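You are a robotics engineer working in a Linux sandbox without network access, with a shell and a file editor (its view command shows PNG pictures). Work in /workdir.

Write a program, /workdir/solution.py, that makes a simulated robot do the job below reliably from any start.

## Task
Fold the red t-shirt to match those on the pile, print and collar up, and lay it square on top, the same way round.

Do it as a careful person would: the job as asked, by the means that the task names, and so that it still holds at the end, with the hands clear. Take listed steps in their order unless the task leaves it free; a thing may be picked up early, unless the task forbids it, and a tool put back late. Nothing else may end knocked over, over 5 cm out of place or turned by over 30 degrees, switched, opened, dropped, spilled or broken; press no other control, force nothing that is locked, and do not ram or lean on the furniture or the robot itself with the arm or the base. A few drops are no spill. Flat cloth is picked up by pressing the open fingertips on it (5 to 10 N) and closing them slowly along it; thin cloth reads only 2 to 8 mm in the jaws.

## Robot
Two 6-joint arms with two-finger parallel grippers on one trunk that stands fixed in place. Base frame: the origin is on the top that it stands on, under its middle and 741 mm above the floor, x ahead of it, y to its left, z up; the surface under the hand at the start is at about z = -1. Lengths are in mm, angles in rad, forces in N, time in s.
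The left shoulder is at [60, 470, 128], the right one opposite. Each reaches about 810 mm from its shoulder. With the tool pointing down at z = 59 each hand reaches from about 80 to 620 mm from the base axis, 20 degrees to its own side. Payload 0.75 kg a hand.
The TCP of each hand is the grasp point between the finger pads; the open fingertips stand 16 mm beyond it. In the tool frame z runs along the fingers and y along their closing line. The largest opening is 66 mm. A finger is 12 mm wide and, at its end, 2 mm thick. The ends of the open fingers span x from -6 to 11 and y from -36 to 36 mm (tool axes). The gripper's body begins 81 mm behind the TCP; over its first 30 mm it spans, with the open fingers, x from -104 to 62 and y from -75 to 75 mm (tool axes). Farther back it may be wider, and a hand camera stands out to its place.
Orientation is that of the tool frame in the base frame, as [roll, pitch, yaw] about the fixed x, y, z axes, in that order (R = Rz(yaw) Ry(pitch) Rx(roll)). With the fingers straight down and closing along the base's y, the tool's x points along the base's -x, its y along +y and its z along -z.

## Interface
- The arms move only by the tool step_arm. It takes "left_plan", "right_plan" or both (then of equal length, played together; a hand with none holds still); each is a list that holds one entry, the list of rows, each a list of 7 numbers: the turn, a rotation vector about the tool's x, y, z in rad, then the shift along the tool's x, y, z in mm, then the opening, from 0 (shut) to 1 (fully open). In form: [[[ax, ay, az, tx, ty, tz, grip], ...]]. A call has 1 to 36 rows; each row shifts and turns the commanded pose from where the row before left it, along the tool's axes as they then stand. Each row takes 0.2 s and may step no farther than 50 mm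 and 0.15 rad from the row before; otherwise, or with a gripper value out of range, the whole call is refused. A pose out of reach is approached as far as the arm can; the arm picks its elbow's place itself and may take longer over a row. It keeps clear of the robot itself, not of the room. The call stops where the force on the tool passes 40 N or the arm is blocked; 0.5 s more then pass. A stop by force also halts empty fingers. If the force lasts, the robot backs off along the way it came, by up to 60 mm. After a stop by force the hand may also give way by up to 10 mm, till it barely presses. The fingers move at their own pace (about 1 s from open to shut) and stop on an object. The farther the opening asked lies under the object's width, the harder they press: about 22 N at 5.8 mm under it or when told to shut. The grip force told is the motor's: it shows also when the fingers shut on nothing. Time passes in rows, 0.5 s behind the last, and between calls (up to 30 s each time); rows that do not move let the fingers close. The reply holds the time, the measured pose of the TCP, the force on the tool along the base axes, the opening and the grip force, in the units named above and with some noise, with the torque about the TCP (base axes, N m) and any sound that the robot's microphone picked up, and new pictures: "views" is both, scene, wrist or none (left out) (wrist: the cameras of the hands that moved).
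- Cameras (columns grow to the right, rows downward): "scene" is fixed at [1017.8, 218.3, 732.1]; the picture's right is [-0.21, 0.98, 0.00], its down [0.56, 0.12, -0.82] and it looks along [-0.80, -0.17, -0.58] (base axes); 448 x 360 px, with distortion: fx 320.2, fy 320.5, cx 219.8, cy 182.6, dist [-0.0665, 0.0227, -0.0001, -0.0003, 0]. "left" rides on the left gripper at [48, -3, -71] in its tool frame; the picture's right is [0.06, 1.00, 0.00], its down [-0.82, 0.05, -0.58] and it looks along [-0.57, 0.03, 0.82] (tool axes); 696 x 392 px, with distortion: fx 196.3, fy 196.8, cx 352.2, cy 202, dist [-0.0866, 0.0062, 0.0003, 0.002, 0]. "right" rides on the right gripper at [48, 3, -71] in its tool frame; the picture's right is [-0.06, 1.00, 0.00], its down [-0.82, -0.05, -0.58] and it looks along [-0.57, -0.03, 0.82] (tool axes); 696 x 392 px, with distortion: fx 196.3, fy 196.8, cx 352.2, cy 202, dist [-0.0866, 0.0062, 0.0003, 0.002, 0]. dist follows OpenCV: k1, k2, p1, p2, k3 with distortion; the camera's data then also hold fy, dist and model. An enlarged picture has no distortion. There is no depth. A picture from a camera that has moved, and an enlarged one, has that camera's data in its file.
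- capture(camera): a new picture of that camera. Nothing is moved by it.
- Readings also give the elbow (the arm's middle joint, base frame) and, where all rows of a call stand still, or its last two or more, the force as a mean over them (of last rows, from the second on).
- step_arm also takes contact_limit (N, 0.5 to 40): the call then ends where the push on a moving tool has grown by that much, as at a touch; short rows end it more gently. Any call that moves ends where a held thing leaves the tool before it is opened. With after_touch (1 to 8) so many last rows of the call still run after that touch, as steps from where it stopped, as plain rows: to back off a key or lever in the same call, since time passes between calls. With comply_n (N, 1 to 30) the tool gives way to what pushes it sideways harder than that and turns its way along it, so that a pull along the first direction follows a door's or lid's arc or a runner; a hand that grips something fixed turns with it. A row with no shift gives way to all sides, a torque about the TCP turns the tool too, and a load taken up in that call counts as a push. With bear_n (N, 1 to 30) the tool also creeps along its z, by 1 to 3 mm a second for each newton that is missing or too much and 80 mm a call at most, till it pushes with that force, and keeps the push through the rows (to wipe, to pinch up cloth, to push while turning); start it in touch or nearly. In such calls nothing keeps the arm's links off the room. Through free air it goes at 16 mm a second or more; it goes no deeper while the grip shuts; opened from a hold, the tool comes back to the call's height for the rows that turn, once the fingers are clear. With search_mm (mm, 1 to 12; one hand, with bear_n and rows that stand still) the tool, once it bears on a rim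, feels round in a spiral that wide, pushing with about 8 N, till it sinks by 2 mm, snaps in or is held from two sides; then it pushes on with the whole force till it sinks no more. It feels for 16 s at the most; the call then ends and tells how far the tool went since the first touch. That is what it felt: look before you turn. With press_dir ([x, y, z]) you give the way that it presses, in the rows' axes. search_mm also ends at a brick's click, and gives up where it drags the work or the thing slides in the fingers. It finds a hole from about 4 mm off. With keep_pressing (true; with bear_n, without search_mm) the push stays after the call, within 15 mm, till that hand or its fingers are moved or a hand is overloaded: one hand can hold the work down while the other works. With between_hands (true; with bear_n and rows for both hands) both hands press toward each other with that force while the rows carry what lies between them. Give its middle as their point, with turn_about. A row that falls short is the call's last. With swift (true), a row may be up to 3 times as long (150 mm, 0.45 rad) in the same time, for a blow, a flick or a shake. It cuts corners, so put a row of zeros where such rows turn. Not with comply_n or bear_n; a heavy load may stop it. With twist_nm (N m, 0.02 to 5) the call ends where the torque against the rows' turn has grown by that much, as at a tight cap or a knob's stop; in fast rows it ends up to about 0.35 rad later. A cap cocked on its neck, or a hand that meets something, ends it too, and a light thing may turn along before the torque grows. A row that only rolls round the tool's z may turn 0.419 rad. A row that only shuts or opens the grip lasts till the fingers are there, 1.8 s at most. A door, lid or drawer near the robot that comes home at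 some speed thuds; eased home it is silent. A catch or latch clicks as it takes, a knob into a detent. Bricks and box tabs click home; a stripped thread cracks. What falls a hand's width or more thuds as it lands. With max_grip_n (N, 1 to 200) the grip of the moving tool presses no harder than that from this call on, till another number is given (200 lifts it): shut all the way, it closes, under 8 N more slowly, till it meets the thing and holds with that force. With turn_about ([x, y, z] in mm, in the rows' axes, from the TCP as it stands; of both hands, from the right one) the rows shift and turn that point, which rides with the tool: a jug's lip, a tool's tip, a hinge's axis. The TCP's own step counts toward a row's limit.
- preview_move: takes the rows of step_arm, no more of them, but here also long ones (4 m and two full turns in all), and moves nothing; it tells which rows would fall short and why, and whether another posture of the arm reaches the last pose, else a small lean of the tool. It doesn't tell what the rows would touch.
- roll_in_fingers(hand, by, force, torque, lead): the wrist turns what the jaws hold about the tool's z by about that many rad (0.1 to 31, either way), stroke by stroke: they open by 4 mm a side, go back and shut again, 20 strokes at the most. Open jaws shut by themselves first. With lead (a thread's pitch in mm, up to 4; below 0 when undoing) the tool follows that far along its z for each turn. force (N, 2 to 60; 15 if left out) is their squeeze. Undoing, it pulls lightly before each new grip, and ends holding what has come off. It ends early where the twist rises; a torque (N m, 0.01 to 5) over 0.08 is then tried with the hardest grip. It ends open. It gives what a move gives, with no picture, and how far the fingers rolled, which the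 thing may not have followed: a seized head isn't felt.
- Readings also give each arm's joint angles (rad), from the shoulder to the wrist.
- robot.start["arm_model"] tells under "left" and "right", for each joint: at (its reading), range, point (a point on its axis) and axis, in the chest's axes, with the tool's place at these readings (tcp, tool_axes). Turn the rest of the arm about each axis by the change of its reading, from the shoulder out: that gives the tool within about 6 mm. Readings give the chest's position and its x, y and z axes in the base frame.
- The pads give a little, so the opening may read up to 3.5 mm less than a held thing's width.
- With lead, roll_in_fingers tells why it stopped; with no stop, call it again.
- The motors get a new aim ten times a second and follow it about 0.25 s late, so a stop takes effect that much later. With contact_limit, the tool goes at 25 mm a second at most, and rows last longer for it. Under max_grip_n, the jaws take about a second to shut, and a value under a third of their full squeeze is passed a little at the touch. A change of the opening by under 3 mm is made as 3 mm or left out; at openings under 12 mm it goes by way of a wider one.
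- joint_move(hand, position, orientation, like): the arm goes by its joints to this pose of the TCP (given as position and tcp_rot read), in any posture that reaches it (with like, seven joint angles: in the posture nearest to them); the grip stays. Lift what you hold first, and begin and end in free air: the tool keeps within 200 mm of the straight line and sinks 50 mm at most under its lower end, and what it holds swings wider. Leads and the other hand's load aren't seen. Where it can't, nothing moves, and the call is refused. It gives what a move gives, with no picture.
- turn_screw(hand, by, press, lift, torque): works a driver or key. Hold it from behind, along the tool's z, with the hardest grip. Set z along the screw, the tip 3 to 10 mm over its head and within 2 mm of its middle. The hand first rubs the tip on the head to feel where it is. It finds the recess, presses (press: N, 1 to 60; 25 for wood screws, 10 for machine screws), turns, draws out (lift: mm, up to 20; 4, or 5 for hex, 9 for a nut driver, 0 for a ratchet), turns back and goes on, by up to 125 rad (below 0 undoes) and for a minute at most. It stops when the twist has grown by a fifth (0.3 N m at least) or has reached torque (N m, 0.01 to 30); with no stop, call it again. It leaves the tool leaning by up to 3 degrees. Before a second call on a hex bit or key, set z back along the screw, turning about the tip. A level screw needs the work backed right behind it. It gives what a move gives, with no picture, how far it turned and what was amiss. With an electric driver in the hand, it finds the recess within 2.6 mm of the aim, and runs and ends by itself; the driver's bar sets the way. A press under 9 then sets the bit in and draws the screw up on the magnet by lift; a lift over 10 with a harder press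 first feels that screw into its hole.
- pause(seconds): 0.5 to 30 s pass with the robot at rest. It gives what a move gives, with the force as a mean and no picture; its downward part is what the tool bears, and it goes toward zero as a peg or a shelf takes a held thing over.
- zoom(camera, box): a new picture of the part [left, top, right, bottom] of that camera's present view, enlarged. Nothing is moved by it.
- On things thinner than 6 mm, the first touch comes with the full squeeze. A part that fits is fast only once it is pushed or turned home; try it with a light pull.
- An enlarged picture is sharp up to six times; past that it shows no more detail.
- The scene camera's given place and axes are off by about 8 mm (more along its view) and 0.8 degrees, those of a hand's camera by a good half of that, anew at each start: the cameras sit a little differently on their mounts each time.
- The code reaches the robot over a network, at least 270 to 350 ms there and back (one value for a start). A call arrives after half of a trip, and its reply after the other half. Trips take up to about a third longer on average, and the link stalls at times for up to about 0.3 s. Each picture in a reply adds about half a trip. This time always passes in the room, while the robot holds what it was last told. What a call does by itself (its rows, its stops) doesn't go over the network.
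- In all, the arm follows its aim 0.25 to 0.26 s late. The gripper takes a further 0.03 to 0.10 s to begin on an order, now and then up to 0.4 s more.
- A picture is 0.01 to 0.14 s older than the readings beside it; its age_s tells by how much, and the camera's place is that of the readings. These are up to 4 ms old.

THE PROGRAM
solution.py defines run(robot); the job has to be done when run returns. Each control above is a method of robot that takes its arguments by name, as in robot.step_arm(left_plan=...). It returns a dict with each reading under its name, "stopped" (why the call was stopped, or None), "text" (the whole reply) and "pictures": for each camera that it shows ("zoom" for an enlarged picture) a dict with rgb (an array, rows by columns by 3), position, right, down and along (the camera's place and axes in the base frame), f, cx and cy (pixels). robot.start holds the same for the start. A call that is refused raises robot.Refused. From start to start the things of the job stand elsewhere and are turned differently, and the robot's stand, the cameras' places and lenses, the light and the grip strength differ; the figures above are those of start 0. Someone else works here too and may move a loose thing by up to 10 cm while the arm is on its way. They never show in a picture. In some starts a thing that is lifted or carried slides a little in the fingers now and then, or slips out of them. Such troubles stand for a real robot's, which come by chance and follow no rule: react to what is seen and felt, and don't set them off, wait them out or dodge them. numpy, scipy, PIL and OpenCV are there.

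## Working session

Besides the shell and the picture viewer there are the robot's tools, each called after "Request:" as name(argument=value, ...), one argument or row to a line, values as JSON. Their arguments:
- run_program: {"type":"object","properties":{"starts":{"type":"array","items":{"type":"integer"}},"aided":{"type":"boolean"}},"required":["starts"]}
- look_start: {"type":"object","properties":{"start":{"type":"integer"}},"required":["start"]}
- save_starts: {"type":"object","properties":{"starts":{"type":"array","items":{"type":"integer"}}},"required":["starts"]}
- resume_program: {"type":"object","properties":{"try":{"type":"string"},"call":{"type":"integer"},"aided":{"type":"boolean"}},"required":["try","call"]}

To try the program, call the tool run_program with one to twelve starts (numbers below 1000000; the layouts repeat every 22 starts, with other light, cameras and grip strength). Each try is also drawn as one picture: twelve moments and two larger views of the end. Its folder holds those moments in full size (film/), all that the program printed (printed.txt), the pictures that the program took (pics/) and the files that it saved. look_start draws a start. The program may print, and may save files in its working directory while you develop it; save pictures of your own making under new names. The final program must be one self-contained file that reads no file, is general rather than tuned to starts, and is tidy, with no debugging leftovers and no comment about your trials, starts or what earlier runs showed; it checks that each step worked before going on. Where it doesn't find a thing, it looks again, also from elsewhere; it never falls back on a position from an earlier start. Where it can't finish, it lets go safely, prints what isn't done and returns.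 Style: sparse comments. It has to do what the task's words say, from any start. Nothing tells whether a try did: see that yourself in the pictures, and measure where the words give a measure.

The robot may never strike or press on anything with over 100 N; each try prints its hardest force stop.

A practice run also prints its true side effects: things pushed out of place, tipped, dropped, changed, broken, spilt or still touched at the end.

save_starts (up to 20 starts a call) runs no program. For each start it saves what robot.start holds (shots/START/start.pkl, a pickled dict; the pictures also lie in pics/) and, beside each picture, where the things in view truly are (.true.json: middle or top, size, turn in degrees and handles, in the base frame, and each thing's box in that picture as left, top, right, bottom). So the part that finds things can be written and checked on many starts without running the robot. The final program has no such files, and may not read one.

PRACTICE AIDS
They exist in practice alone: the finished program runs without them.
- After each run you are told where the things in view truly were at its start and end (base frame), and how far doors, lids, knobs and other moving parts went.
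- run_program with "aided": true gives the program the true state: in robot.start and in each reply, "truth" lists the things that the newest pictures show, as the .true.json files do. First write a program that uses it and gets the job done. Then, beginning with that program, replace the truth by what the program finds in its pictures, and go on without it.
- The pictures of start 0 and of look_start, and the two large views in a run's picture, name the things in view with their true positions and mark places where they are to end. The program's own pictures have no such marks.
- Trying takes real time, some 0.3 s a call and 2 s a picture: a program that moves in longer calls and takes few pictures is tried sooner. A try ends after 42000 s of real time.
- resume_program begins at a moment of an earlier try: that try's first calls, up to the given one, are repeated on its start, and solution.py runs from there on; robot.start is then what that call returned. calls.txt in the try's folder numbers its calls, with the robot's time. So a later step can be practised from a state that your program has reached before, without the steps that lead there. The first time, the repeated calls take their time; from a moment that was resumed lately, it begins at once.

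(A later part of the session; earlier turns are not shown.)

```bash
cd /workdir && cat src/c_work.py
```

```text
# ---------------------------------------------------------------- looking and handling

# Poses of the left hand as x, y, z, yaw and lean; the right hand mirrors them.
SURVEY = [(250, 440, 270, 0, 0), (250, 300, 280, -0.7, 0), (350, 200, 400, 0, 0.6), (330, 150, 190, 0, 0),
          (330, 150, 190, 1.6, 0), (330, 400, 190, 1.6, 0), (250, 300, 280, 1.05, 0), (490, 320, 190, 0, 0)]
OVERVIEW = [(420, 280, 280, 0, 0), (210, 280, 290, 0, 0), (300, 200, 410, 2.1, 0.6)]
BODY_WIDTH, BODY_LENGTH = 335.0, 465.0
HOVER, BITE, EMPTY = 125.0, 29.0, 0.6


def robot_room(points):
    """How far points lie from the trunk and from the arms' base plates."""
    plates = [Box(SHOULDER[h][:2], 0, 216, 210).distance(points) for h in HANDS]
    return np.min([np.linalg.norm(points, axis=-1) - 60, *plates], axis=0)


class TipGrip:
    """The fingers close across a tip. They lean away from the heap, narrow side to it, and so take nothing else."""

    tilt, leeway, follow, thickness, nudge = 0.0, 0.8, 0.0, (EMPTY, 6.2), 7.0

    def __init__(self, tip, turn):
        self.point, self.outward, self.turn = tip[0] - 14 * tip[1], tip[1], turn
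        self.ways = [heading(angle_of(self.outward) + np.pi / 2)]

    def stance(self, way, skew):
        """Where the middle of the jaws comes down, and their opening."""
        return self.point, 0.72

    def dislike(self, yaw, lean):
        return 2 * abs(lean - 0.42) if heading(yaw) @ self.outward < 0 else 1.2 + 2 * abs(lean + 0.5)


class EdgeGrip:
    """One finger comes down on the point, a bite inside an edge, and the other, a little lower, beside the edge.

    They close along one of the ways, give or take leeway; afterwards the hand turns by turn.
    """

    tilt, turn, follow, thickness, nudge = 0.06, 0.0, 0.0, (EMPTY, 12.0), 7.0

    def __init__(self, point, *ways, bite=BITE, leeway=0.55):
        self.point, self.ways, self.outward, self.bite, self.leeway = point, ways, ways[0], bite, leeway

    def stance(self, way, skew):
        span = (self.bite + 12) / np.cos(skew)
        return self.point + span / 2 * heading(angle_of(way) + skew), span / JAWS

    @staticmethod
    def dislike(yaw, lean):
        return 2 * abs(lean)


class LayerGrip(EdgeGrip):
    """The hand follows as it closes, so the inner finger stays put while the outer one scoops up every layer."""

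    tilt, follow, thickness, nudge = 0.2, 17.0, (4.6, 14.0), 10.0


class Bench:
    """The arms, and what they know of the table, the pile and the shirt."""

    def __init__(self, robot):
        self.arms = Arms(robot)
        self.errors, self.level, self.floor = np.zeros(30), -4.0, None
        self.table, self.walled, self.fixed = None, False, STAND_BALLS
        self.views = self.cloth = self.ink = self.mask = self.pile = self.home = self.moved = None
        self.stacked, self.beneath = False, None
        self.yaws, self.misses, self.trim = {}, {}, dict.fromkeys(HANDS, 0.0)

    def pictures(self):
        return [View(c, self.arms.reply).correct(self.errors) for c in self.arms.reply["pictures"]]

    def tour(self, poses, hands=HANDS):
        views = []
        for x, y, z, yaw, lean in poses:
            points = {h: [x, y * SIDE[h], z] for h in hands}
            self.arms.travel({h: reaching(h, p, yaw * SIDE[h], 1, lean * heading(bearing(h, p))) for h, p in points.items()},
                             views="both" if (x, y, z, yaw, lean) == poses[-1] else "wrist")
            views += self.pictures()
            if (x, y, z, yaw, lean) == OVERVIEW[1]:
                self.arms.resync()
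        return views

    def survey(self, ahead):
        """Calibrates arms and cameras, and finds the table, the pile and the shirt."""
        self.errors, self.pile = np.zeros(30), None
        views = self.tour([(x + ahead, y + ahead, *rest) for x, y, *rest in SURVEY] + OVERVIEW)
        self.errors, self.level = calibrate(views)
        self.arms.set_offsets({"left": self.errors[:6], "right": self.errors[12:18]})
        self.table = find_table(views, self.level)
        if self.table.distance(np.array([BODY_WIDTH + 40, 0])) > 0:
            raise Setback("the table ahead is too short to spread a shirt on")
        self.walled = is_walled(views, self.table, self.level)
        if self.walled:
            self.fixed = np.r_[STAND_BALLS, [[*self.table.place([0, self.table.length / 2 + 10 + 1e5]), 0, 1e5]]]
            dbg("walled")  #D
        dbg_keep("calibration", (self.errors, self.level, vars(self.table)))  #D
        latest = depth_in(cloth_map(views[-7:], self.level + 6)[0]) > 10
        dbg("stale views", [i for i, v in enumerate(views) if is_missing(v, latest, self.level)])  #D
        self.interpret([v for v in views[:-7] if not is_missing(v, latest, self.level)] + views[-7:])
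        if not self.mask.any():
            raise Setback("no shirt in view")
        self.home = Box(self.pile.centre, self.pile.angle)
        self.feel_table()

    def feel_table(self):
        """Sets the fingertips gently on a bare spot, to learn at what height each hand reads the table."""
        spots = {}
        for h in HANDS:
            ring = SHOULDER[h][:2] + np.concatenate([r * heading(np.linspace(-1.5, 1.5, 41)).T for r in (290, 350, 410)])
            handy = 190 - abs(ring[:, 1] * SIDE[h] - 330) / 1.5
            room = np.min([self.room(ring), -sample(depth_in(self.mask), ring), handy], axis=0)
            spots[h] = np.array([*ring[room.argmax()], self.level, 0, 0, 0, 0.6])
        self.arms.travel(self.over(spots, HOVER))
        self.arms.run([{h: shifted(s, (0, 0, 14)) for h, s in spots.items()} | {"step": 25},
                       {h: shifted(s, (0, 0, -12)) for h, s in spots.items()} | {"step": 1.5}], contact_limit=25)
        felt = {h: np.clip(self.arms.measured(h)[2], self.level - 9, self.level + 3) for h in HANDS}
        dbg("felt", {h: round(z - self.level, 1) for h, z in felt.items()})  #D
        self.floor = np.mean(list(felt.values()))
        self.arms.move(self.over(spots, HOVER))

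    def look(self, closely_at=None, track_pile=True):
        views = self.tour(OVERVIEW)
        if closely_at is not None:
            x, y = closely_at
            poses = [(max(x + dx, 260), max(abs(y) + dy, 60), 200, 0, 0) for dx, dy in ((-40, -90), (90, 0), (-40, 90))]
            views += self.tour(poses, HANDS[:1] if y > 0 else HANDS[1:])
        self.interpret(views, track_pile)

    def interpret(self, views, track_pile=True):
        self.views = views
        self.cloth, self.ink = cloth_map(views, self.level + 6)
        if track_pile:
            self.find_pile()
        rest = blobs(morph(self.cloth & (self.pile.distance(GRID) > 12), cv2.MORPH_OPEN, 8), 12000)
        self.mask = rest[0] if rest and not self.stacked else np.zeros_like(self.cloth)
        dbg("look", _n[0], "area", area(self.mask), "pile", self.pile.centre.round(), np.degrees(self.pile.angle).round(), round(self.pile.width), round(self.pile.length), round(self.pile.height - self.level), self.pile.own(self.pile.print).round())  #D
        dbg_map("look", views, self.level + 6, [self.mask], [self.pile, self.table], [t[0] for t in tips(self.mask)] if self.mask.any() else [])  #D

    def find_pile(self):
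        known = (self.pile.height, self.pile.angle) if self.pile else ()
        tops = [folded_top(self.views, blob, self.level, *known) for blob in blobs(self.cloth, 30000) if area(blob) < 90000]
        tops = [t for t in tops if t and t.height > self.level + 25
                and area(t.mask ^ (t.distance(GRID) < 0)) < 0.2 * area(t.mask)
                and (self.pile is None or np.linalg.norm(t.centre - self.pile.centre) < 170)]
        for pile in tops[:1]:
            if self.stacked and self.beneath:
                pile = self.pile.carried_to(Box(pile.place(self.beneath.centre), pile.angle + self.beneath.angle))
            if self.moved == "pile":
                self.home = Box(self.home.centre + pile.centre - self.pile.centre,
                                self.home.angle + pile.angle - self.pile.angle)
            self.set_pile(pile)
        if self.pile is None:
            raise Setback("no pile in view")

    def set_pile(self, pile):
        self.pile = pile
        steps = np.linspace(-0.45, 0.45, 6)
        spots = pile.place(np.array(list(itertools.product(steps * pile.width, steps * pile.length))))
        self.arms.obstacles = np.r_[self.fixed, [[*p, pile.height - 36, 28] for p in spots]]

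    def table_room(self, points):
        """How far points lie from the table's edge and the robot."""
        return np.minimum(-self.table.distance(points), robot_room(points))

    def room(self, points):
        return np.minimum(self.table_room(points), self.pile.distance(points) - 20)

    def cramped(self, hand, points):
        """By how much points lie too near the trunk or a wall, or too far behind the trunk, for a hand."""
        behind = np.where(points[..., 1] * SIDE[hand] > 60, 90, 120) - points[..., 0]
        wall = self.walled * (self.table.own(points)[..., 1] - self.table.length / 2 + 70)
        return np.max([160 - np.linalg.norm(points, axis=-1), behind, wall], axis=0).clip(0)

    def pinches(self, hand, grip):
        """States that set both fingertips down at a grip, as (cost, state, the arm's balls)."""
        ahead = bearing(hand, grip.point)
        ground = self.floor + (self.pile.distance(grip.point) < 0) * (self.pile.height - self.level + 4)
        for (rank, way), turn, lean in itertools.product(enumerate(grip.ways), np.radians(np.arange(0, 360, 15)),
                                                         np.linspace(-0.8, 0.8, 17)):
            skew = wrap(2 * turn) / 2
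            if abs(skew) > grip.leeway:
                continue
            yaw = ahead + wrap(angle_of(way) + np.pi / 2 + turn - ahead)
            middle, opening = grip.stance(way, skew)
            state = np.array([*middle, ground, yaw, *lean * heading(yaw) - grip.tilt * heading(angle_of(way) + skew), opening])
            if inverse(hand, shifted(state, (0, 0, 22)), 1) is None:
                continue
            balls = arm_balls(hand, state, self.arms.obstacles)
            if balls is not None:
                outward = SIDE[hand] * (yaw + grip.turn)
                twist = max(abs(outward + 0.9) - 2.6, 0) + 0.05 * abs(outward - 1.2)
                yield 0.8 * rank + 0.6 * abs(skew) / grip.leeway + grip.dislike(yaw, lean) + twist, state, balls

    def apart(self, wished, least=0.0):
        """States at the wished points that are in reach, with the wrists leaning apart as far as they need to."""
        middle = np.mean([s[:2] for s in wished.values()], axis=0)
        for kept, spread in [*itertools.product((1, 0.5, 0), least + np.arange(0, 0.7, 0.07)), (1, 0)]:
            states = {h: reaching(h, s[:3], s[3], s[6], kept * s[4:6] + spread * unit(middle - s[:2]))
                      for h, s in wished.items()}
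            if self.arms.fits(states, 22):
                break
        return states

    def holding(self, points, yaws, lean=(0, 0), spread=0.0, **pace):
        """A stop for shut hands, with heights above the table."""
        return self.apart({h: np.array([*p[:2], min(p[2] + self.floor, 235 + 1.3 * reach(h, p)), yaws[h], *lean, 0])
                           for h, p in points.items()}, spread) | pace

    def plan(self, grips, *legs, dearest=5.0):
        """The cheapest pinch from which the hands can follow the stops that the legs give for their yaws, or None."""
        options = [(sum(o[0] for o in choice), {h: o[1] for h, o in zip(grips, choice)})
                   for choice in itertools.product(*(list(self.pinches(h, g)) for h, g in grips.items()))
                   if len(choice) < 2 or gap(choice[0][2], choice[1][2]) > 18]
        idle, tried = {h: self.aside(h) for h in HANDS if h not in grips}, []
        why = []  #D
        for cost, states in sorted(options, key=lambda o: o[0]):
            yaws = {h: s[3] + grips[h].turn for h, s in states.items()}
            if cost > dearest or len(tried) > 40 or tried.count(yaws) > 1:
                continue
            tried.append(yaws)
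            try:
                stops = [self.over(states, 25)] + [stop for leg in legs for stop in leg(yaws)]
                if self.arms.is_free([self.over(states, HOVER)], idle | states) and self.arms.is_free(stops, idle | states):
                    dbg("plan", round(cost, 2), len(why), why[:1], {h: s.round(2).tolist() for h, s in states.items()})  #D
                    return states
                why.append(dbg_why(self.arms, stops, idle | states))  #D
            except Setback as e:  #D
                why.append(str(e))  #D
            except Setback:
                pass
        dbg("no plan", (len(options), [(h, g.point.round().tolist(), len(list(self.pinches(h, g)))) for h, g in grips.items()]), *[f"\n   {np.round(list(y.values()), 1)} {w}" for y, w in zip(tried, why)][::12])  #D
        return None

    @staticmethod
    def aside(hand):
        return reaching(hand, [260, 480 * SIDE[hand], 290], 0, 1)

    def over(self, states, height, opening=None):
        return self.apart({h: shifted(s, (0, 0, height), opening) for h, s in states.items()})

    def check_unmoved(self, views):
        """Neither the shirt nor the pile may be missing where they were last seen, unless that was just looked into."""
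        before, self.moved = self.moved, None
        for name, mask, height in (("pile", self.pile.mask, self.pile.height - 6), ("shirt", self.mask, self.level + 6)):
            if name != before and any(is_missing(v, mask, height) for v in views):
                self.moved = name
                raise Setback(f"the {name} has been moved")

    def close_on(self, states, grips):
        """Presses the open fingertips down, shuts them and lifts them a little. Returns why that ended early, or None."""
        arms = self.arms
        above = {h: shifted(s, (0, 0, np.sin(grips[h].tilt) * s[6] * JAWS / 2 + 14)) for h, s in states.items()}
        arms.move(self.over(states, 45), above | {"step": 16})
        down = {}
        for h, s in above.items():
            # The arm is softer the farther it reaches, so there the aim lies deeper.
            depth = (np.interp(reach(h, s), [180, 270, 400, 500, 600, 800], [-1.5, 1.7, 3.8, 5.9, 8.5, 15])
                     - 4 * min(abs(s[4:6] @ heading(s[3])), 0.35) - np.clip(arms.lag(h)[2], -4, 1))
            down[h] = shifted(s, (*0.7 * arms.lag(h)[:2].clip(-8, 8), -14 - depth))
        arms.run([{h: shifted(s, (0, 0, self.trim[h])) for h, s in down.items()} | {"rows": 5}])
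        self.misses |= {h: (arms.measured(h) - s)[:2] for h, s in states.items()}
        scooping = any(grips[h].follow for h in states)
        for again in (False, True, True):
            shut = {h: shifted(s, (*-grips[h].follow * grips[h].outward, self.trim[h] - 3 * scooping), 0)
                    for h, s in down.items()}
            rest = [{"rows": 4}] if scooping or again else []
            why = arms.run([shut | {"rows": 6 if scooping else 1}, *rest, self.over(shut, 30)])
            if why is None or "force" not in why:
                break
            for h in down:
                self.trim[h] += 1.5 * (f"{h} hand" in why)
        for h in down:
            if arms.width(h) < EMPTY:
                self.trim[h] = max(self.trim[h] - 1, -2)
        return why

    def pinch(self, states, grips):
        """Takes hold of the cloth. A hand that gets too much or too little tries once more, farther out or in."""
        arms = self.arms
        arms.travel({h: self.aside(h) for h in HANDS} | self.over(states, HOVER), views="wrist")
        dbg_map("hover", self.pictures(), self.level + 6, [self.mask], [s[:2] + np.outer([-1, 1], 33 * s[6] * heading(s[3] + np.pi / 2)) for s in states.values()])  #D
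        self.check_unmoved(self.pictures())
        self.yaws = {h: s[3] + grips[h].turn for h, s in states.items()}
        why = self.close_on(states, grips)
        excess = {h: np.sign(arms.width(h) - np.clip(arms.width(h), *grips[h].thickness)) for h in states}
        shifts = {h: grips[h].nudge * excess[h] * grips[h].outward for h in states if excess[h]}
        if shifts:
            dbg("REGRIP", excess)  #D
            arms.move({h: shifted(arms.state[h], (0, 0, -10)) for h in shifts},
                      {h: shifted(states[h], (0, 0, 14)) for h in shifts} | {"rows": 4})
            why = self.close_on({h: shifted(states[h], (*shift, 0)) for h, shift in shifts.items()}, grips)
            self.misses |= {h: self.misses[h] + shift for h, shift in shifts.items()}
        self.check_held(why)

    def check_held(self, why):
        for h in self.yaws:
            if not EMPTY < self.arms.width(h) < 15:
                raise Setback(f"the {h} hand does not hold the cloth")
        if why:
            raise Setback(f"a move ended early: {why}")

    def carry(self, *stops, **options):
        self.check_held(self.arms.run([*stops, {"rows": 3}], **options))

    def let_go(self, brush=None, narrow=()):
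        """Opens the fingers, brushes the edge between them flat, and draws them out along their length."""
        states, stops = {h: self.arms.state[h] for h in self.yaws}, []
        brush = brush or dict.fromkeys(states, (0, 0))
        for shift, pace in ((lambda h, s: (0, 0, 15 * abs(tool_axes(s)[2, 1])), {}), (lambda h, s: 0, {"rows": 2}),
                            (lambda h, s: (*brush[h], 8 if h in narrow else 12), {"step": 16}),
                            (lambda h, s: -40 * tool_axes(s)[:, 2], {"step": 20}), (lambda h, s: (0, 0, HOVER - 40), {})):
            states = self.apart({h: drawn_in(h, shifted(s, shift(h, s), 0.22 if h in narrow and len(stops) < 3 else 0.45))
                                 for h, s in states.items()})
            stops.append(states | pace)
        self.arms.run(stops)
        self.yaws = {}

    def put_down(self):
        """After a setback: lowers what is still held onto the free middle of the table, and lets go."""
        states = {h: self.arms.state[h] for h in self.yaws}
        held = [s for h, s in states.items() if self.arms.width(h) > EMPTY and s[2] > self.floor + 80]
        with contextlib.suppress(Setback):
            if held:
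                shift = [300, -80 * np.sign(self.pile.centre[1])] - np.mean(held, axis=0)[:2]
                middle = np.mean(list(states.values()), axis=0)[:2]
                goals = {h: drawn_in(h, shifted(s, (*shift + 0.15 * (middle - s[:2]), 0)), 700) for h, s in states.items()}
                descent = [{h: (max(s[0], 220), s[1], max(share * (s[2] - self.floor), 30)) for h, s in goals.items()}
                           for share in (0.8, 0)]
                self.arms.run([self.holding(points, {h: s[3] for h, s in states.items()}, step=30) for points in descent])
            if states:
                self.let_go()
        shut = {h: shifted(self.arms.state[h], opening=0.6) for h in HANDS if self.arms.width(h) < 20}
        if shut:
            self.arms.run([shut])
        self.yaws = {}
```

```bash
cd /workdir && grep -n "def turn_over" src/d_job.py && sed -n '/def turn_over/,/def lift(yaws):\n            way/p' src/d_job.py | sed -n '17,140p'
```

```text
231:    def turn_over(self, flank):
        grips = {hem_hand: EdgeGrip(edge_near(self.mask, flank.place([-hem_inset, 0])) + BITE * flank.up, -flank.up),
                 sleeve_hand: EdgeGrip(upper.place([line, top - BITE - 3]), upper.way(heading(1.27)), bite=BITE + 2)}
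        held = {hem_hand: BITE - 10, sleeve_hand: np.clip(top - 6, usual - 15, 440) - BITE + 15}
        start, mean = np.mean([g.point for g in grips.values()], axis=0) - 100 * flank.out, np.mean(list(held.values()))
        angle = angle_of(grips[sleeve_hand].point - grips[hem_hand].point)
        grips["left"].turn = grips["right"].turn = turn = wrap(goal.angle - angle)
        body = BODY_WIDTH - inset
        drop = body + SLEEVE

        def lift(yaws):
            stops = []
            for share, z in ((0, 180), (0.25, drop - 60), (0.5, drop + 25), (0.75, drop + 35), (1, drop + 35)):
                frame = Flank(start + share * (goal.place([-200, mean]) - start), angle + share * turn, goal.handed)
                points = {h: frame.place([0, (u - mean) * min(0.94 + share / 8, 1)]) for h, u in held.items()}
                ahead = max(150 - min(p[0] for p in points.values()), 0)
                stops.append(self.holding({h: (p[0] + ahead, p[1], z) for h, p in points.items()}, partly(yaws, grips, share)))
            return stops

        def lay(yaws):
            return [self.holding({h: (*goal.place([-away, u]), z) for h, u in held.items()}, yaws, step=step)
                    for away, z, step in ((drop + pull, drop + 35, 30), (drop + pull, drop + 12, 8), (body + pull, body, 22),
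                                          (85, 80, 35), (0, 16, 25))]

        for pull in (55, 20, -20) if print_up else (-20, -60):
            dbg("turn_over", round(line), goal.corner, np.degrees(goal.angle).round(), round(goal.cost), pull, round(top), round(usual))  #D
            if self.handle(grips, lift, lay, brush={hem_hand: -25 * goal.up, sleeve_hand: 25 * goal.up}):
                self.collar_way, self.folds, self.turns = goal.angle, int(print_up), self.turns + 1
                return True
        return False

    def fold_side(self, flank):
        """Folds the second side in by its hem corner and cuff, so that the shirt is as wide as the pile."""
        sleeve_hand, hem_hand = self.hands
        out, up = flank.own(GRID[self.mask]).T
        cuff = flank.place([out.max() - 38, up[abs(out - out.max() + 25) < 5].mean()])
        grips = {hem_hand: EdgeGrip(edge_near(self.mask, flank.place([0, BITE])) - BITE * flank.out, flank.out, -flank.up),
                 sleeve_hand: EdgeGrip(cuff, flank.out, bite=34)}
        held = {h: flank.own(grip.point) for h, grip in grips.items()}
        rungs = np.arange(30, flank.length - 50, 10)
        slope, far = theilslopes([out[abs(up - r) < 5].min() for r in rungs], rungs, method="joint")[:2]
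        creases = {h: far + slope * p[1] + self.pile.width for h, p in held.items()}
        # Too narrow a flap would spring back.
        for h, seam in ((hem_hand, 0), (sleeve_hand, out[abs(up - 230) < 5].max())):
            creases[h] -= np.clip(creases[h] - seam + 50, 0, 14)
        held[sleeve_hand][1] += 6

        def swing(yaws):
            return [self.holding({h: (*flank.place([creases[h] + (p[0] - creases[h]) * np.cos(angle), p[1]]),
                                      18 + 12 * (h == sleeve_hand) * angle / np.pi + 0.7 * (p[0] - creases[h]) * np.sin(angle))
                                  for h, p in held.items()}, yaws, 0.16 * angle * flank.out, step=30)
                    for angle in np.radians([50, 90, 130, 160, 180])]

        dbg("fold_side", held, creases)  #D
        if not self.handle(grips, swing, brush={hem_hand: -38 * flank.out, sleeve_hand: -28 * flank.out}, narrow=[hem_hand]):
            return False
        self.collar_way, self.folds = flank.angle, 2
        return True

    def sides_at(self, box, up):
        """Where the shirt's two sides lie across a box."""
        own = box.own(GRID[self.mask])
        return np.percentile(own[abs(own[:, 1] - up) < 8, 0], [0.5, 99.5])

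    def fold_in_half(self, strip, hands, shift):
        """Lifts the shoulders, which draws the hem within reach, and lays them a little beyond it."""
        own, bite, jut = strip.own(GRID[self.mask]), 36, 2 * self.packet_length + 64 - strip.length
        collar, hem = np.percentile(own[:, 1], 99.8), -strip.length / 2
        near_first = sorted(self.sides_at(strip, collar - 65) + [17, -17], key=lambda a: a * strip.across[0])
        held = {h: np.array([a, own[abs(own[:, 0] - a) < 4, 1].max() - bite]) for h, a in zip(hands, near_first)}
        grips = {h: EdgeGrip(strip.place(p), strip.up, bite=bite, leeway=0.3) for h, p in held.items()}
        line, shift = np.mean([p[1] for p in held.values()]), shift * np.sign(strip.across[0])
        fold_edge = np.linspace([-strip.width / 2, (hem + collar - jut) / 2], [strip.width / 2, (hem + collar - jut) / 2], 7)
        draw = next(d for d in range(0, 355, 5) if self.pile.distance(strip.place(fold_edge + [0, d])).min() < 32
                    or max(reach(h, strip.place([p[0], hem + d])) for h, p in held.items()) < 585 or d == 350
                    or max(reach(h, strip.place(p + [0, d - 135])) for h, p in held.items()) > 750 and d > 150)

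        def at(aside, up, z, slope, yaws, lean=0.0):
            """A stop for the middle of the line between the hands, where the cloth rises toward the collar by slope."""
            points = {h: (*strip.place([1.047 * a + aside, up + (u - line) * np.cos(slope)]), z + (u - line) * np.sin(slope))
                      for h, (a, u) in held.items()}
            return self.holding(points, yaws, lean * strip.up, step=31)

        def lift(yaws):
            return [at(shift / 2, line, 100, 0.7, yaws), at(shift, line + draw - 125, 225, 1.2, yaws)]

        def lay(yaws, end=hem + draw, aside=shift):
            course = ((275, 110, 1.9, 0), (110, 100, 2.6, 0.1), (25, 60, 2.95, 0.2), (0, 27, np.pi, 0.3))
            return [at(aside + (shift - aside) * back / 290, end - jut + collar - line + back, z, slope, yaws, lean)
                    for back, z, slope, lean in course]

        dbg("fold_in_half", strip.centre.round(), round(strip.width), round(strip.length), collar, held, draw, jut)  #D
        if not self.take(grips, lift, lay):
            return False
        self.carry(*lift(self.yaws), views="both")
        across, up = strip.own(GRID[cloth_map(self.pictures(), self.level + 8)[0]]).T
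        near_hem, end, aside = (abs(across - shift / 2) < strip.width / 2 + 35) & (abs(up - hem - draw) < 90), hem + draw, shift
        if area(near_hem) > 3000:
            end = np.percentile(up[near_hem], 4)
            sides = np.percentile(across[near_hem & (up < end + 50)], [2, 98])
            aside = sides.mean() - np.mean(near_first) if abs(np.ptp(sides) - strip.width) < 30 else shift
        dbg("hem end", hem + draw, end, aside)  #D
        dbg_map("drawn", self.pictures(), self.level + 8, [cloth_map(self.pictures(), self.level + 8)[0]], [strip.place([[-120, end], [120, end]])])  #D
        self.carry(*lay(self.yaws, end, aside))
        self.let_go(dict.fromkeys(HANDS, -45 * strip.up))
        self.collar_way, self.folds = strip.angle + np.pi, 3
        return True

    def stack(self, packet):
        """Lifts the folded shirt by both sides, near its stiff folded end, and lays it on the pile collar first."""
        pile, bite = self.pile, 42
        low, high = np.percentile(packet.own(GRID[self.mask]), [0.5, 99.5], axis=0)
        line = 80 - packet.length / 2
        sides = dict(zip(HANDS, sorted(self.sides_at(packet, line), key=lambda a: -a * pile.across[1])))
        grips = {h: LayerGrip(packet.place([a - np.sign(a) * bite, line]), np.sign(a) * packet.across, bite=bite, leeway=0.3)
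                 for h, a in sides.items()}
        grips["left"].turn = grips["right"].turn = turn = wrap(pile.angle - packet.angle)
        half = (np.ptp(list(sides.values())) + pile.width) / 4 - 24
        aside, end = [np.mean(list(sides.values())), line + 2] - (low + high) / 2
        held = {h: np.array([aside + np.sign(a) * half, 0]) for h, a in sides.items()}
        top, hang = pile.height - self.level + 5, high[1] - line
        first = end + hang - 45
        # The hanging end drifts toward the outstretched arm.
        askew = Box(pile.centre + [0, 6 * SIDE[self.hands[0]]], pile.angle)
```

```bash
cd /workdir && cat src/a_arm.py; cat dev/ed.py dev/all6.sh
```

```text
"""Spread a crumpled t-shirt, fold it like those on the pile and lay it on top of them.

Lengths are in mm and angles in rad, in the base frame. A hand's state is the array
[x, y, z, yaw, lean x, lean y, opening] of its fingertips: they point down, turned by yaw, then tipped toward lean.
"""
import contextlib
import itertools

import cv2
import numpy as np
from scipy import ndimage
from scipy.optimize import minimize
from scipy.spatial.transform import Rotation
from scipy.stats import theilslopes

HANDS = ("left", "right")
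SIDE = {"left": 1, "right": -1}
SHOULDER = {h: np.array([60.0, 470.0 * SIDE[h], 128.0]) for h in HANDS}
UPPER_ARM, FOREARM, HAND, CRANK = 305.9, 300.0, 216.0, 0.196
STRETCHED = 598.0
JOINT_MIN = np.array([-3.0, -1.75, 0.08, -2.9, 0.2, -2.98])
JOINT_MAX = np.array([3.0, 1.2, 3.05, 2.9, 2.14, 2.98])
FINGERTIP, JAWS = 16.0, 66.0
DOWN = np.diag([-1.0, 1.0, -1.0])
HAND_BALLS = np.array([[0, 25, -26, 16], [0, -25, -26, 16], [0, 35, -71, 28], [0, -35, -71, 28],
                       [0, 50, -116, 32], [0, -50, -116, 32], [36, 0, -116, 30], [-72, 0, -121, 38],
                       [0, 0, -166, 45], [0, 0, -216, 42]], float)
STAND_BALLS = np.array([[0, 0, 20, 58]] + [[0, 0, z, 40 if z < 130 else 25] for z in range(70, 900, 30)]
                       + [[x, y * side, 15, 35] for side in (1, -1) for along in range(0, 170, 24)
                          for x, y in ((140 - along, 387), (140, 387 + along))], float)


class Setback(Exception):
    """A step did not work, and the shirt has to be looked at again."""


def wrap(angle):
    return (angle + np.pi) % (2 * np.pi) - np.pi


def heading(angle):
    return np.array([np.cos(angle), np.sin(angle)])


def angle_of(v):
    return np.arctan2(v[1], v[0])


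def unit(v):
    return v / max(np.linalg.norm(v), 1e-9)


def rot_y(a):
    return np.array([[np.cos(a), 0, np.sin(a)], [0, 1, 0], [-np.sin(a), 0, np.cos(a)]])


def rot_z(a):
    return np.array([[np.cos(a), -np.sin(a), 0], [np.sin(a), np.cos(a), 0], [0, 0, 1]])


# ---------------------------------------------------------------- arm geometry

def lean_matrix(lean):
    turn = rot_z(angle_of(lean))
    return turn @ rot_y(-np.hypot(*lean)) @ turn.T


def tool_axes(state):
    return lean_matrix(state[4:6]) @ rot_z(state[3]) @ DOWN


def bearing(hand, point):
    return angle_of(np.asarray(point[:2]) - SHOULDER[hand][:2])


def reach(hand, points):
    return np.linalg.norm(np.asarray(points)[..., :2] - SHOULDER[hand][:2], axis=-1)


def state_of(hand, point, axes, opening):
    lean = unit(axes[:2, 2]) * np.arccos(np.clip(-axes[2, 2], -1, 1))
    ahead = bearing(hand, point)
    yaw = ahead + wrap(angle_of((lean_matrix(lean).T @ axes @ DOWN)[:, 0]) - ahead)
    return np.array([*point, yaw, *lean, opening])


def forward(hand, q):
    """A point on each joint's axis, those axes, the fingertips and the tool's axes."""
    waist = rot_z(q[0])
    fore = waist @ rot_y(q[1] + q[2])
    tool = fore @ rot_z(q[3]) @ rot_y(q[4])
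    elbow = SHOULDER[hand] + UPPER_ARM * (waist @ rot_y(q[1] + CRANK))[:, 2]
    wrist = elbow + FOREARM * fore[:, 2]
    points = np.array([SHOULDER[hand], SHOULDER[hand], elbow, wrist, wrist, wrist])
    axes = np.array([waist[:, 2], waist[:, 1], waist[:, 1], fore[:, 2], tool[:, 1], tool[:, 2]])
    return points, axes, wrist + HAND * tool[:, 2], tool @ rot_z(q[5])


def inverse(hand, state, spare=0.0):
    """Joint angles for a state, or None. With spare = 1 they keep a little way from all limits."""
    tool = tool_axes(state)
    wrist = state[:3] - HAND * tool[:, 2] - SHOULDER[hand]
    span = np.linalg.norm(wrist)
    if not 90 < span < STRETCHED - 8 * spare or np.hypot(*wrist[:2]) < 50:
        return None
    line = np.arccos(wrist[2] / span)
    upper = line - np.arccos((UPPER_ARM ** 2 + span ** 2 - FOREARM ** 2) / (2 * UPPER_ARM * span))
    fore = line + np.arccos((FOREARM ** 2 + span ** 2 - UPPER_ARM ** 2) / (2 * FOREARM * span))
    m = (rot_z(angle_of(wrist)) @ rot_y(fore)).T @ tool
    q = np.array([angle_of(wrist), upper - CRANK, fore - upper + CRANK, angle_of(m[:, 2]),
                  np.arccos(np.clip(m[2, 2], -1, 1)), np.arctan2(m[2, 1], -m[2, 0])])
    return q if np.all((q > JOINT_MIN + 0.04 * spare) & (q < JOINT_MAX - 0.04 * spare)) else None


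def reaching(hand, point, yaw, opening, lean=(0, 0)):
    """The state at a point that leans as wished, and to or from the shoulder only as far as the arm needs."""
    ahead = bearing(hand, point)
    for away, roll in itertools.product(sorted(np.arange(-15, 45) * 0.04, key=abs), (2.8, 2.6, 2.4)):
        state = np.array([*point, ahead + np.clip(yaw - ahead, -roll, roll), *(lean + away * heading(ahead)), opening])
        if inverse(hand, state, 1) is not None:
            return state
    raise Setback(f"the {hand} hand cannot reach {np.round(point)}")


def shifted(state, by=(0, 0, 0), opening=None):
    return np.array([*(state[:3] + by), *state[3:6], state[6] if opening is None else opening])


def drawn_in(hand, state, farthest=775.0):
    away = state[:3] - SHOULDER[hand]
    return shifted(state, -unit(away) * max(np.linalg.norm(away) - farthest, 0))


def gap(a, b):
    return (np.linalg.norm(a[:, None, :3] - b[:, :3], axis=2) - a[:, None, 3] - b[:, 3]).min()


def arm_balls(hand, state, obstacles):
    """Balls that cover the hand and forearm, or None if they are out of reach or touch something."""
    q = inverse(hand, state)
    if q is None:
        return None
    joints = forward(hand, q)[0]
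    tool = HAND_BALLS.copy()
    tool[:4, 1] += np.sign(tool[:4, 1]) * JAWS / 2 * max(state[6] - 0.62, 0)
    tool[:, :3] = state[:3] + tool[:, :3] @ tool_axes(state).T
    balls = np.r_[tool, np.c_[np.linspace(joints[2], joints[3], 8)[:-1], np.full(7, 38)]]
    own = np.r_[np.c_[np.linspace(joints[1], joints[2], 6), [55, 35, 30, 30, 30, 35]],
                [[*SHOULDER[hand][:2] - [10, 0], 25, 125]]]
    clear = min(gap(balls, obstacles), gap(tool, own), (tool[4:, 2] - tool[4:, 3]).min())
    return balls if clear > 5 else None


def joint_readings(hand, reply):
    mirror = -SIDE[hand]
    return np.delete(reply[hand + "_joint angles"], 2) * [mirror, 1, 1, mirror, 1, mirror]


def read_pose(hand, reply):
    axes = Rotation.from_euler("xyz", reply[hand + "_tcp_rot"]).as_matrix()
    return reply[hand + "_position"] + FINGERTIP * axes[:, 2], axes


def joint_effect(hand, q, point):
    """Shift of a point on the tool, and turn of the tool, for a small turn of each joint (6 x 6)."""
    points, axes = forward(hand, q)[:2]
    return np.c_[np.cross(axes, point - points), axes].T


class Arms:
    """Moves the hands through true states, allowing for the joints' zero offsets."""

    def __init__(self, robot):
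        self.robot = robot
        self.reply = robot.start
        self.offsets = {h: np.zeros(6) for h in HANDS}
        self.obstacles = STAND_BALLS
        self.aim, self.state = {}, {}
        for h in HANDS:
            self.restart(h, min(self.width(h) / JAWS, 1.0))

    def width(self, hand):
        return self.reply[hand + "_gripper_width"]

    def true_state(self, hand, pose, opening):
        error = joint_effect(hand, joint_readings(hand, self.reply), pose[0]) @ self.offsets[hand]
        return state_of(hand, pose[0] + error[:3], Rotation.from_rotvec(error[3:]).as_matrix() @ pose[1], opening)

    def measured(self, hand):
        return self.true_state(hand, read_pose(hand, self.reply), self.state[hand][6])

    def lag(self, hand):
        return (self.state[hand] - self.measured(hand))[:3]

    def restart(self, hand, opening):
        self.aim[hand] = read_pose(hand, self.reply)
        self.state[hand] = self.true_state(hand, self.aim[hand], opening)

    def resync(self):
        """Where a free, lightly loaded hand rests far from its aim, a stop has left the robot with another aim."""
        for h in HANDS:
            (point, axes), (aim_point, aim_axes) = read_pose(h, self.reply), self.aim[h]
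            if np.linalg.norm(point - aim_point) > 8 or Rotation.from_matrix(axes.T @ aim_axes).magnitude() > 0.04:
                dbg("RESYNC", h, point - aim_point)  #D
                self.restart(h, self.state[h][6])

    def set_offsets(self, offsets):
        self.offsets = offsets
        self.state = {h: self.true_state(h, self.aim[h], self.state[h][6]) for h in HANDS}

    def divide(self, stops, start, step, turn):
        rows = [dict(start or self.state)]
        for stop in stops:
            first = rows[-1]
            change = {h: stop.get(h, first[h]) - first[h] for h in HANDS}
            need = [max(np.linalg.norm(d[:3]) / stop.get("step", step), self.swing(first[h], d) / turn)
                    for h, d in change.items()]
            count = max(int(np.ceil(max(need))), stop.get("rows", 1))
            rows += [{h: first[h] + change[h] * (i + 1) / count for h in HANDS} for i in range(count)]
        return rows[1:]

    def path(self, stops, start=None):
        """States of both hands, row by row. A stop may give its own "step" or its least number of "rows"."""
        rows = [{h: s if inverse(h, s) is not None else reaching(h, s[:3], s[3], s[6], s[4:6]) for h, s in row.items()}
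                for row in self.divide(stops, start, 46.0, 0.135)]
        return self.divide(rows, start, 46.5, 0.14)

    @staticmethod
    def swing(state, change):
        axes = np.array([tool_axes(state + change * k) for k in np.linspace(0, 1, 7)])
        return 6 * Rotation.from_matrix(axes[:-1].transpose(0, 2, 1) @ axes[1:]).magnitude().max()

    def fits(self, states, apart=12):
        balls = [arm_balls(h, states[h], self.obstacles) for h in HANDS if h in states]
        return all(b is not None for b in balls) and (len(balls) < 2 or gap(*balls) > apart)

    def is_free(self, stops, start=None):
        try:
            return all(self.fits(stop) for stop in stops) and all(self.fits(row) for row in self.path(stops, start))
        except Setback:
            return False

    def command(self, hand, state):
        q = inverse(hand, state)
        error = joint_effect(hand, joint_readings(hand, self.reply) if q is None else q, state[:3]) @ self.offsets[hand]
        return state[:3] - error[:3], Rotation.from_rotvec(-error[3:]).as_matrix() @ tool_axes(state)

    def encode(self, rows, hands):
        """The robot's plans for states that follow one another, and the poses in which they end."""
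        plans, aim = {h + "_plan": [[]] for h in hands}, dict(self.aim)
        for row, h in itertools.product(rows, hands):
            (p0, r0), (p1, r1) = aim[h], self.command(h, row[h])
            shift = r0.T @ (p1 - p0 - FINGERTIP * (r1 - r0)[:, 2])
            numbers = [*Rotation.from_matrix(r0.T @ r1).as_rotvec(), *shift, np.clip(row[h][6], 0, 1)]
            plans[h + "_plan"][0].append([float(n) for n in numbers])
            aim[h] = p1, r1
        return plans, aim

    def would_fall_short(self, stops):
        plans = self.encode(self.path(stops)[:36], [h for h in HANDS if h in stops[0]])[0]
        return "fall short" in self.robot.preview_move(**plans)["text"]

    def run(self, stops, **options):
        """Plays the stops, and returns why the robot ended them early, or None."""
        hands = [h for h in HANDS if any(h in stop for stop in stops)]
        rows = self.path(stops)
        while rows:
            now, rows = rows[:36], rows[36:]
            plans, aim = self.encode(now, hands)
            try:
                self.reply = self.robot.step_arm(**plans, **options | ({"views": "none"} if rows else {}))
            except self.robot.Refused as refusal:
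                finer = self.divide(now + rows, None, 25, 0.07)
                if len(finer) == len(now + rows):
                    return f"refused: {refusal}"
                rows = finer
                continue
            self.aim, self.state = aim, dict(now[-1])
            dbg_move(self, hands, len(now))  #D
            why = self.reply["stopped"] or ("out of reach" if "out of reach" in self.reply["text"] else None)
            if why:
                for h in hands:
                    self.restart(h, min(self.width(h) / JAWS, 1.0) if self.width(h) > 18 else 0.0)
                return why
        return None

    def move(self, *stops, **options):
        why = self.run(stops, **options)
        if why:
            raise Setback(f"a move ended early: {why}")

    def travel(self, goal, **options):
        """Takes empty hands to their goals by the first of a few simple routes that is free."""
        single = [{h: s} for h, s in goal.items()]
        back = {h: reaching(h, [300, 330 * SIDE[h], 260], s[3], s[6]) for h, s in goal.items()}
        routes = [[goal], single, single[::-1]] + [[{**goal, h: s}, goal] for h, s in back.items()] + [[back, goal]]
        self.move(*next((r for r in routes if self.is_free(r)), routes[-1]), **options)


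def sub(path, old, new):
    s=open(path).read(); assert s.count(old)==1,(path,old,s.count(old)); open(path,'w').write(s.replace(old,new))
def block(path, first, upto, new):
    s=open(path).read(); a=s.index(first); b=s.index(upto,a+1) if upto else len(s); open(path,'w').write(s[:a]+new+s[b:])
A,B,C,D=['/workdir/src/'+n for n in('a_arm.py','b_see.py','c_work.py','d_job.py')]
cd /workdir; python3 dev/t6.py 110 111 113 114 116 117 119 121 2>&1 | cut -c1-250 > /tmp/o1 & python3 dev/t6.py 122 123 128 129 14 16 5 61 2>&1 | cut -c1-250 > /tmp/o2; wait; cat /tmp/o1 /tmp/o2
```

```bash
cd /workdir && ls runs | tail -15 && grep -n -E "shove|SETBACK|look " runs/039_*2231*/verbose.txt | tail -30 | cut -c1-260; ls runs/039_*2231*/ | head -80; cat dev/q38.py
```

```text
036_start2219
037_start2219
038_start2219
039_start2222
039_start2223
039_start2224
039_start2226
039_start2228
039_start2230
039_start2231
039_start2235
039_start2236
039_start2240
039_start2241
039_start2243
532:shove {'right': array([169.3692422 , -89.8529477 ,   4.00245511,   1.70846379,   0.06861651,  -0.4952694 ,   1.        ])} 82 34 [ 195. -240.] -4.0
533:[368] shove<wrapped t=1461.3 real=9462 rows=16 stops so far: 3, the hardest at 49 N | l [260 480 290] e[ 5 -3  1] F[ 2 -1  2] w66.0 | r [162 -35  86] e[ 0 -1  2] F[-2 -9 -2] w66.0
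534:[370] shove<wrapped t=1467.1 real=9489 rows=19 stops so far: 3, the hardest at 49 N | r [ 208 -102   86] e[ 0 -3 -9] F[ 0  1 -4] w66.0
535:[371] tour<look t=1470.4 real=9493 rows=12 stops so far: 3, the hardest at 49 N | l [420 280 280] e[ 2 -1 -3] F[-6  3 -5] w66.0 | r [ 420 -280  280] e[-3 -5 -2] F[-6 -3 -4] w66.0
536:[372] tour<look t=1472.7 real=9495 rows=5 stops so far: 3, the hardest at 49 N | l [210 280 290] e[ 6 -4 -2] F[ 2 -4  3] w66.0 | r [ 210 -280  290] e[ 1 -1  0] F[3 3 2] w66.0
537:[373] tour<look t=1477.1 real=9499 rows=16 stops so far: 3, the hardest at 49 N | l [300 200 410] e[ 1 -2 -6] F[-3  4 -6] w66.0 | r [ 300 -200  410] e[-3 -6 -2] F[-2 -2 -4] w66.0
538:[374] tour<look t=1481.8 real=9503 rows=16 stops so far: 3, the hardest at 49 N | r [ 260 -150  200] e[ 0 -1  5] F[0 0 2] w66.0
539:[375] tour<look t=1483.5 real=9505 rows=3 stops so far: 3, the hardest at 49 N | r [ 285 -240  200] e[-2  1 -1] F[5 4 2] w66.0
540:[376] tour<look t=1485.3 real=9507 rows=3 stops so far: 3, the hardest at 49 N | r [ 260 -330  200] e[-1  1 -1] F[4 3 1] w66.0
541:look 376 area 0.0 pile [ 185. -245.] -3.0 208 228 72 [ -3. -57.]
542:shove {'right': array([  61.44428469, -185.32955242,    4.00245511,    3.09671341,    0.49949655,   -0.02243209,    1.        ])} 47 12 [ 215. -249.] -14.0
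543:[377] shove<wrapped t=1493.0 real=9514 rows=24 stops so far: 3, the hardest at 49 N | l [260 480 290] e[ 5 -3  1] F[ 3 -1  3] w66.0 | r [   6 -183   86] e[ 2 -3  2] F[ 2 -4 -1] w66.0
544:[379] shove<wrapped t=1498.6 real=9541 rows=18 stops so far: 3, the hardest at 49 N | r [  76 -159   86] e[ 3 -4 -4] F[ 2 -1 -4] w66.0
545:[380] tour<look t=1503.9 real=9546 rows=22 stops so far: 3, the hardest at 49 N | l [420 280 280] e[ 2 -1 -2] F[-7  4 -5] w66.0 | r [ 420 -280  280] e[-2 -4 -2] F[-7 -3 -4] w66.0
546:[381] tour<look t=1506.3 real=9548 rows=5 stops so far: 3, the hardest at 49 N | l [210 280 290] e[ 5 -5 -3] F[ 3 -5  3] w66.0 | r [ 210 -280  290] e[1 0 1] F[3 3 3] w66.0
547:[382] tour<look t=1510.8 real=9552 rows=16 stops so far: 3, the hardest at 49 N | l [300 200 410] e[ 1 -2 -6] F[-3  3 -4] w66.0 | r [ 300 -200  410] e[-2 -6 -1] F[-3 -1 -5] w66.0
548:[383] tour<look t=1515.5 real=9556 rows=16 stops so far: 3, the hardest at 49 N | r [ 260 -159  200] e[0 0 5] F[1 0 0] w66.0
549:[384] tour<look t=1517.2 real=9557 rows=3 stops so far: 3, the hardest at 49 N | r [ 305 -249  200] e[-1  0 -3] F[4 4 3] w66.0
550:[385] tour<look t=1518.8 real=9559 rows=3 stops so far: 3, the hardest at 49 N | r [ 260 -339  200] e[0 1 0] F[4 2 1] w66.0
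551:look 385 area 0.0 pile [ 193. -247.] -5.0 208 228 72 [ -3. -57.]
552:shove {'right': array([  71.99488174, -181.86449228,    4.00245511,    3.05379305,    0.49807404,   -0.04384342,    1.        ])} 37 14 [ 223. -252.] -16.0
553:[386] shove<wrapped t=1526.4 real=9567 rows=23 stops so far: 3, the hardest at 49 N | l [260 480 290] e[ 5 -2  2] F[ 2 -1  3] w66.0 | r [  17 -177   86] e[ 3 -1  0] F[ 3 -5  0] w66.0
554:[388] shove<wrapped t=1531.9 real=9589 rows=18 stops so far: 3, the hardest at 49 N | r [  88 -156   86] e[ 2 -3 -5] F[ 0  0 -5] w66.0
555:[389] tour<look t=1537.2 real=9594 rows=22 stops so far: 3, the hardest at 49 N | l [420 280 280] e[ 3  0 -2] F[-7  4 -5] w66.0 | r [ 420 -280  280] e[-1 -3 -2] F[-7 -3 -6] w66.0
556:[390] tour<look t=1539.6 real=9596 rows=5 stops so far: 3, the hardest at 49 N | l [210 280 290] e[ 6 -4 -3] F[ 4 -3  4] w66.0 | r [ 210 -280  290] e[ 1 -1  0] F[3 3 2] w66.0
557:[391] tour<look t=1544.2 real=9601 rows=16 stops so far: 3, the hardest at 49 N | l [300 200 410] e[ 2 -2 -5] F[-2  3 -4] w66.0 | r [ 300 -200  410] e[-2 -5  0] F[-3 -2 -5] w66.0
558:[392] tour<look t=1549.0 real=9604 rows=16 stops so far: 3, the hardest at 49 N | r [ 260 -162  200] e[ 0 -1  6] F[1 0 2] w66.0
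559:[393] tour<look t=1550.6 real=9606 rows=3 stops so far: 3, the hardest at 49 N | r [ 313 -252  200] e[-1 -1 -3] F[5 3 2] w66.0
560:[394] tour<look t=1552.3 real=9608 rows=3 stops so far: 3, the hardest at 49 N | r [ 260 -342  200] e[0 2 0] F[4 3 1] w66.0
561:look 394 area 0.0 pile [ 202. -248.] -7.0 208 228 72 [ -3. -57.]
calls.txt
film
film.png
log.pkl
m011_look.jpg
m015_hover.jpg
m026_look.jpg
m027_hover.jpg
m036_look.jpg
m037_hover.jpg
m046_look.jpg
m047_hover.jpg
m056_look.jpg
m057_hover.jpg
m066_look.jpg
m067_hover.jpg
m076_look.jpg
m077_hover.jpg
m085_look.jpg
m087_hover.jpg
m091_drawn.jpg
m096_look.jpg
m098_hover.jpg
m109_look.jpg
m110_hover.jpg
m119_look.jpg
m120_hover.jpg
m129_look.jpg
m131_hover.jpg
m141_look.jpg
m142_hover.jpg
m155_look.jpg
m156_hover.jpg
m166_look.jpg
m167_hover.jpg
m177_look.jpg
m179_hover.jpg
m189_look.jpg
m190_hover.jpg
m200_look.jpg
m201_hover.jpg
m211_look.jpg
m212_hover.jpg
m221_look.jpg
m222_hover.jpg
m231_look.jpg
m232_hover.jpg
m241_look.jpg
m242_hover.jpg
m252_look.jpg
m253_hover.jpg
m264_look.jpg
m265_hover.jpg
m276_look.jpg
m277_hover.jpg
m286_look.jpg
m287_hover.jpg
m296_look.jpg
m297_hover.jpg
m306_look.jpg
m307_hover.jpg
m316_look.jpg
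m317_hover.jpg
m325_look.jpg
m327_hover.jpg
m331_drawn.jpg
m336_look.jpg
m345_look.jpg
m348_look.jpg
m349_hover.jpg
m367_end.jpg
m367_look.jpg
m376_look.jpg
m385_look.jpg
m394_look.jpg
masks.pkl
pics
printed.txt
solution.py
verbose.txt
"""what would the program do at look n of a replayed try: run n collar_deg|none folds"""
__name__='x'
exec(open('/workdir/dev/replay.py').read())
dbg=lambda *a:print('  ',*a); dbg_map=lambda *a:None
class Done(Exception): pass
def at(d,n):
    m=[m for m in pickle.load(open(d+'/looks.pkl','rb')) if m['n']==n][0]; j=Still(); j.errors,j.level=m['errors'],m['level']; j.floor=j.level-2
    j.table=Box([0,0],0); vars(j.table).update(m['table']); p=Box([0,0],0); vars(p).update(m['pile']); j.set_pile(p); j.home=p
    j.mask,j.ink=m['mask'],m['ink'].astype('f'); RS=replies(d); ns=sorted(RS); i=ns.index(n); j.views=[v.correct(j.errors) for k in ns[i-2:i+1] for v in views(RS[k])]
    def pinch(*a): raise Done
    j.pinch=pinch; return j
if sys.argv[0].endswith('q38.py'):
  for a in sys.argv[2:]:
    n,c,f,*sb=a.split(':'); j=at(sys.argv[1],int(n)); j.shaken_by=[np.array(eval(x)) for x in sb]; j.collar_way=None if c=='none' else np.radians(float(c)); j.folds=int(f); print(a)
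    try: j.next_step()
    except Done: pass
```

```bash
cd /workdir && sed -n '/^def folded_top/,/^def /p' src/b_see.py; sed -n '/^def blobs/,/^def /p' src/b_see.py;  sed -n '/^def tips/,/^def /p' src/b_see.py; grep -n "^def \|^class " src/b_see.py
```

```text
def folded_top(views, blob, table, height=None, angle=None):
    """The top face of what lies folded in a blob, with its height and print, or None if it shows no print."""
    near = morph(blob, cv2.MORPH_DILATE, 15)
    height = height or print_height(views, depth_in(blob) > 0.3 * depth_in(blob).max(), table)
    ink = (cloth_map(views, height)[1] > 0.4) & near
    faces = blobs(cloth_map(views, height - 6)[0] & near, 15000)
    if area(ink) < 3000 or not faces:
        return None
    middle = GRID[ink].mean(axis=0)
    box = fit_box(faces[0], angle_of(GRID[faces[0]].mean(axis=0) - middle) if angle is None else angle)
    box.height, box.mask, box.print = height, faces[0], middle
    return box


def tips(mask):
def blobs(mask, least_area):
    labels, count = ndimage.label(mask)
    areas = np.bincount(labels.ravel(), minlength=count + 1)[1:] * CELL ** 2
    return [labels == i + 1 for i in np.argsort(-areas) if areas[i] > least_area]


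def outline(mask):
def tips(mask):
    """Corners that stick out of a mask, as (point, outward direction, share of a disc there that is cloth)."""
    edge = outline(mask)
    kernel = disc(45).astype(np.float32)
    share = sample(cv2.filter2D(mask.astype(np.float32), -1, kernel / kernel.sum()), edge)
    inside = GRID[mask]
    found = []
    for i in np.argsort(share):
        if share[i] < 0.42 and all(np.linalg.norm(edge[i] - t[0]) > 70 for t in found):
            near = inside[np.linalg.norm(inside - edge[i], axis=1) < 45]
            found.append((edge[i], unit(edge[i] - near.mean(axis=0)), share[i]))
    return found


class Flank:
    """One side of a spread shirt. Own coordinates run from its hem corner: (outward, toward the collar)."""

    def __init__(self, corner, angle, handed):
        self.corner, self.angle, self.handed = np.array(corner, float), angle, handed
        self.up, self.out = heading(angle), heading(angle + handed * np.pi / 2)

    def way(self, own):
        return np.asarray(own) @ [self.out, self.up]

    def place(self, own):
        return self.corner + self.way(own)

    def own(self, points):
        return (points - self.corner) @ np.transpose([self.out, self.up])


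def fit_flank(mask, rough):
11:def disc(radius):
16:def morph(mask, operation, radius):
20:def area(mask):
24:def sample(image, points):
30:def depth_in(mask):
36:def blobs(mask, least_area):
42:def outline(mask):
47:class View:
116:def grain(view, height):
124:def match_grain(one, other, search, half=16):
144:def ground_points(views, index, rays, height):
155:def calibrate(views):
184:def cloth_map(views, height):
199:def is_missing(view, mask, height):
206:class Box:
232:def find_table(views, height):
256:def is_walled(views, table, height):
267:def fit_box(mask, rough_angle):
285:def print_height(views, region, table):
295:def print_frame(ink, region, rough_angle):
309:def folded_top(views, blob, table, height=None, angle=None):
323:def tips(mask):
337:class Flank:
354:def fit_flank(mask, rough):
377:def flanks(mask, ink):
392:def flank_of(mask, box, handed):
402:def edge_near(mask, point):
```

```bash
cd /workdir && grep -n -E "^(shove|SETBACK|look |stack|TOP|held|tidy)" runs/039_*2231*/verbose.txt | sed -n '/look 336/,/look 376/p' | cut -c1-260; python3 - <<'E'
import cv2,numpy as np
d='runs/039_start2231/'
ims=[cv2.imread(d+n) for n in ('m336_look.jpg','m345_look.jpg','m348_look.jpg','m367_end.jpg')]
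ims=[cv2.resize(i,(760,int(760*i.shape[0]/i.shape[1]))) for i in ims]
cv2.imwrite('pics/a.png',np.vstack([np.hstack(ims[:2]),np.hstack(ims[2:])]))
E
```

```text
487:look 336 area 48481.25 pile [ 197. -270.] -15.0 208 228 34 [ -3. -57.]
489:tidy 3 [-0.15 -0.19 -0.5   0.42  0.92]
490:shove {'right': array([ 245.41291142, -394.25069784,    4.00245511,   -1.83312886,    0.0259334 ,    0.09657877,    1.        ])} 31 0 [ 180. -197.] 8.0
499:look 345 area 49437.5 pile [ 180. -197.] 8.0 208 228 34 [ -3. -57.]
500:SETBACK the pile is not where it was pushed
504:look 348 area 49031.25 pile [ 180. -197.] 8.0 208 228 34 [ -3. -57.]
506:tidy 3 [-0.17 -0.08 -0.43  0.67  0.9 ]
507:stack [221.76792407  76.58010869] 1.4258546244615433 205.61171391062413 242.9528668244257 -1.2881871569584917 {'left': np.float64(-104.39863304205763), 'right': np.float64(103.01594204635188)} 169 -38
518:held {'left': array([-66.13881077,   1.33003075]), 'right': array([78.13160261,  2.32529457])}
530:look 367 area 0.0 pile [ 180. -197.] 8.0 208 228 34 [ -3. -57.]
531:TOP [6. 2.] 213 217 -8.0 72.0 [29. 57.] [ 3. 14. -6. 12.]
532:shove {'right': array([169.3692422 , -89.8529477 ,   4.00245511,   1.70846379,   0.06861651,  -0.4952694 ,   1.        ])} 82 34 [ 195. -240.] -4.0
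541:look 376 area 0.0 pile [ 185. -245.] -3.0 208 228 72 [ -3. -57.]
```

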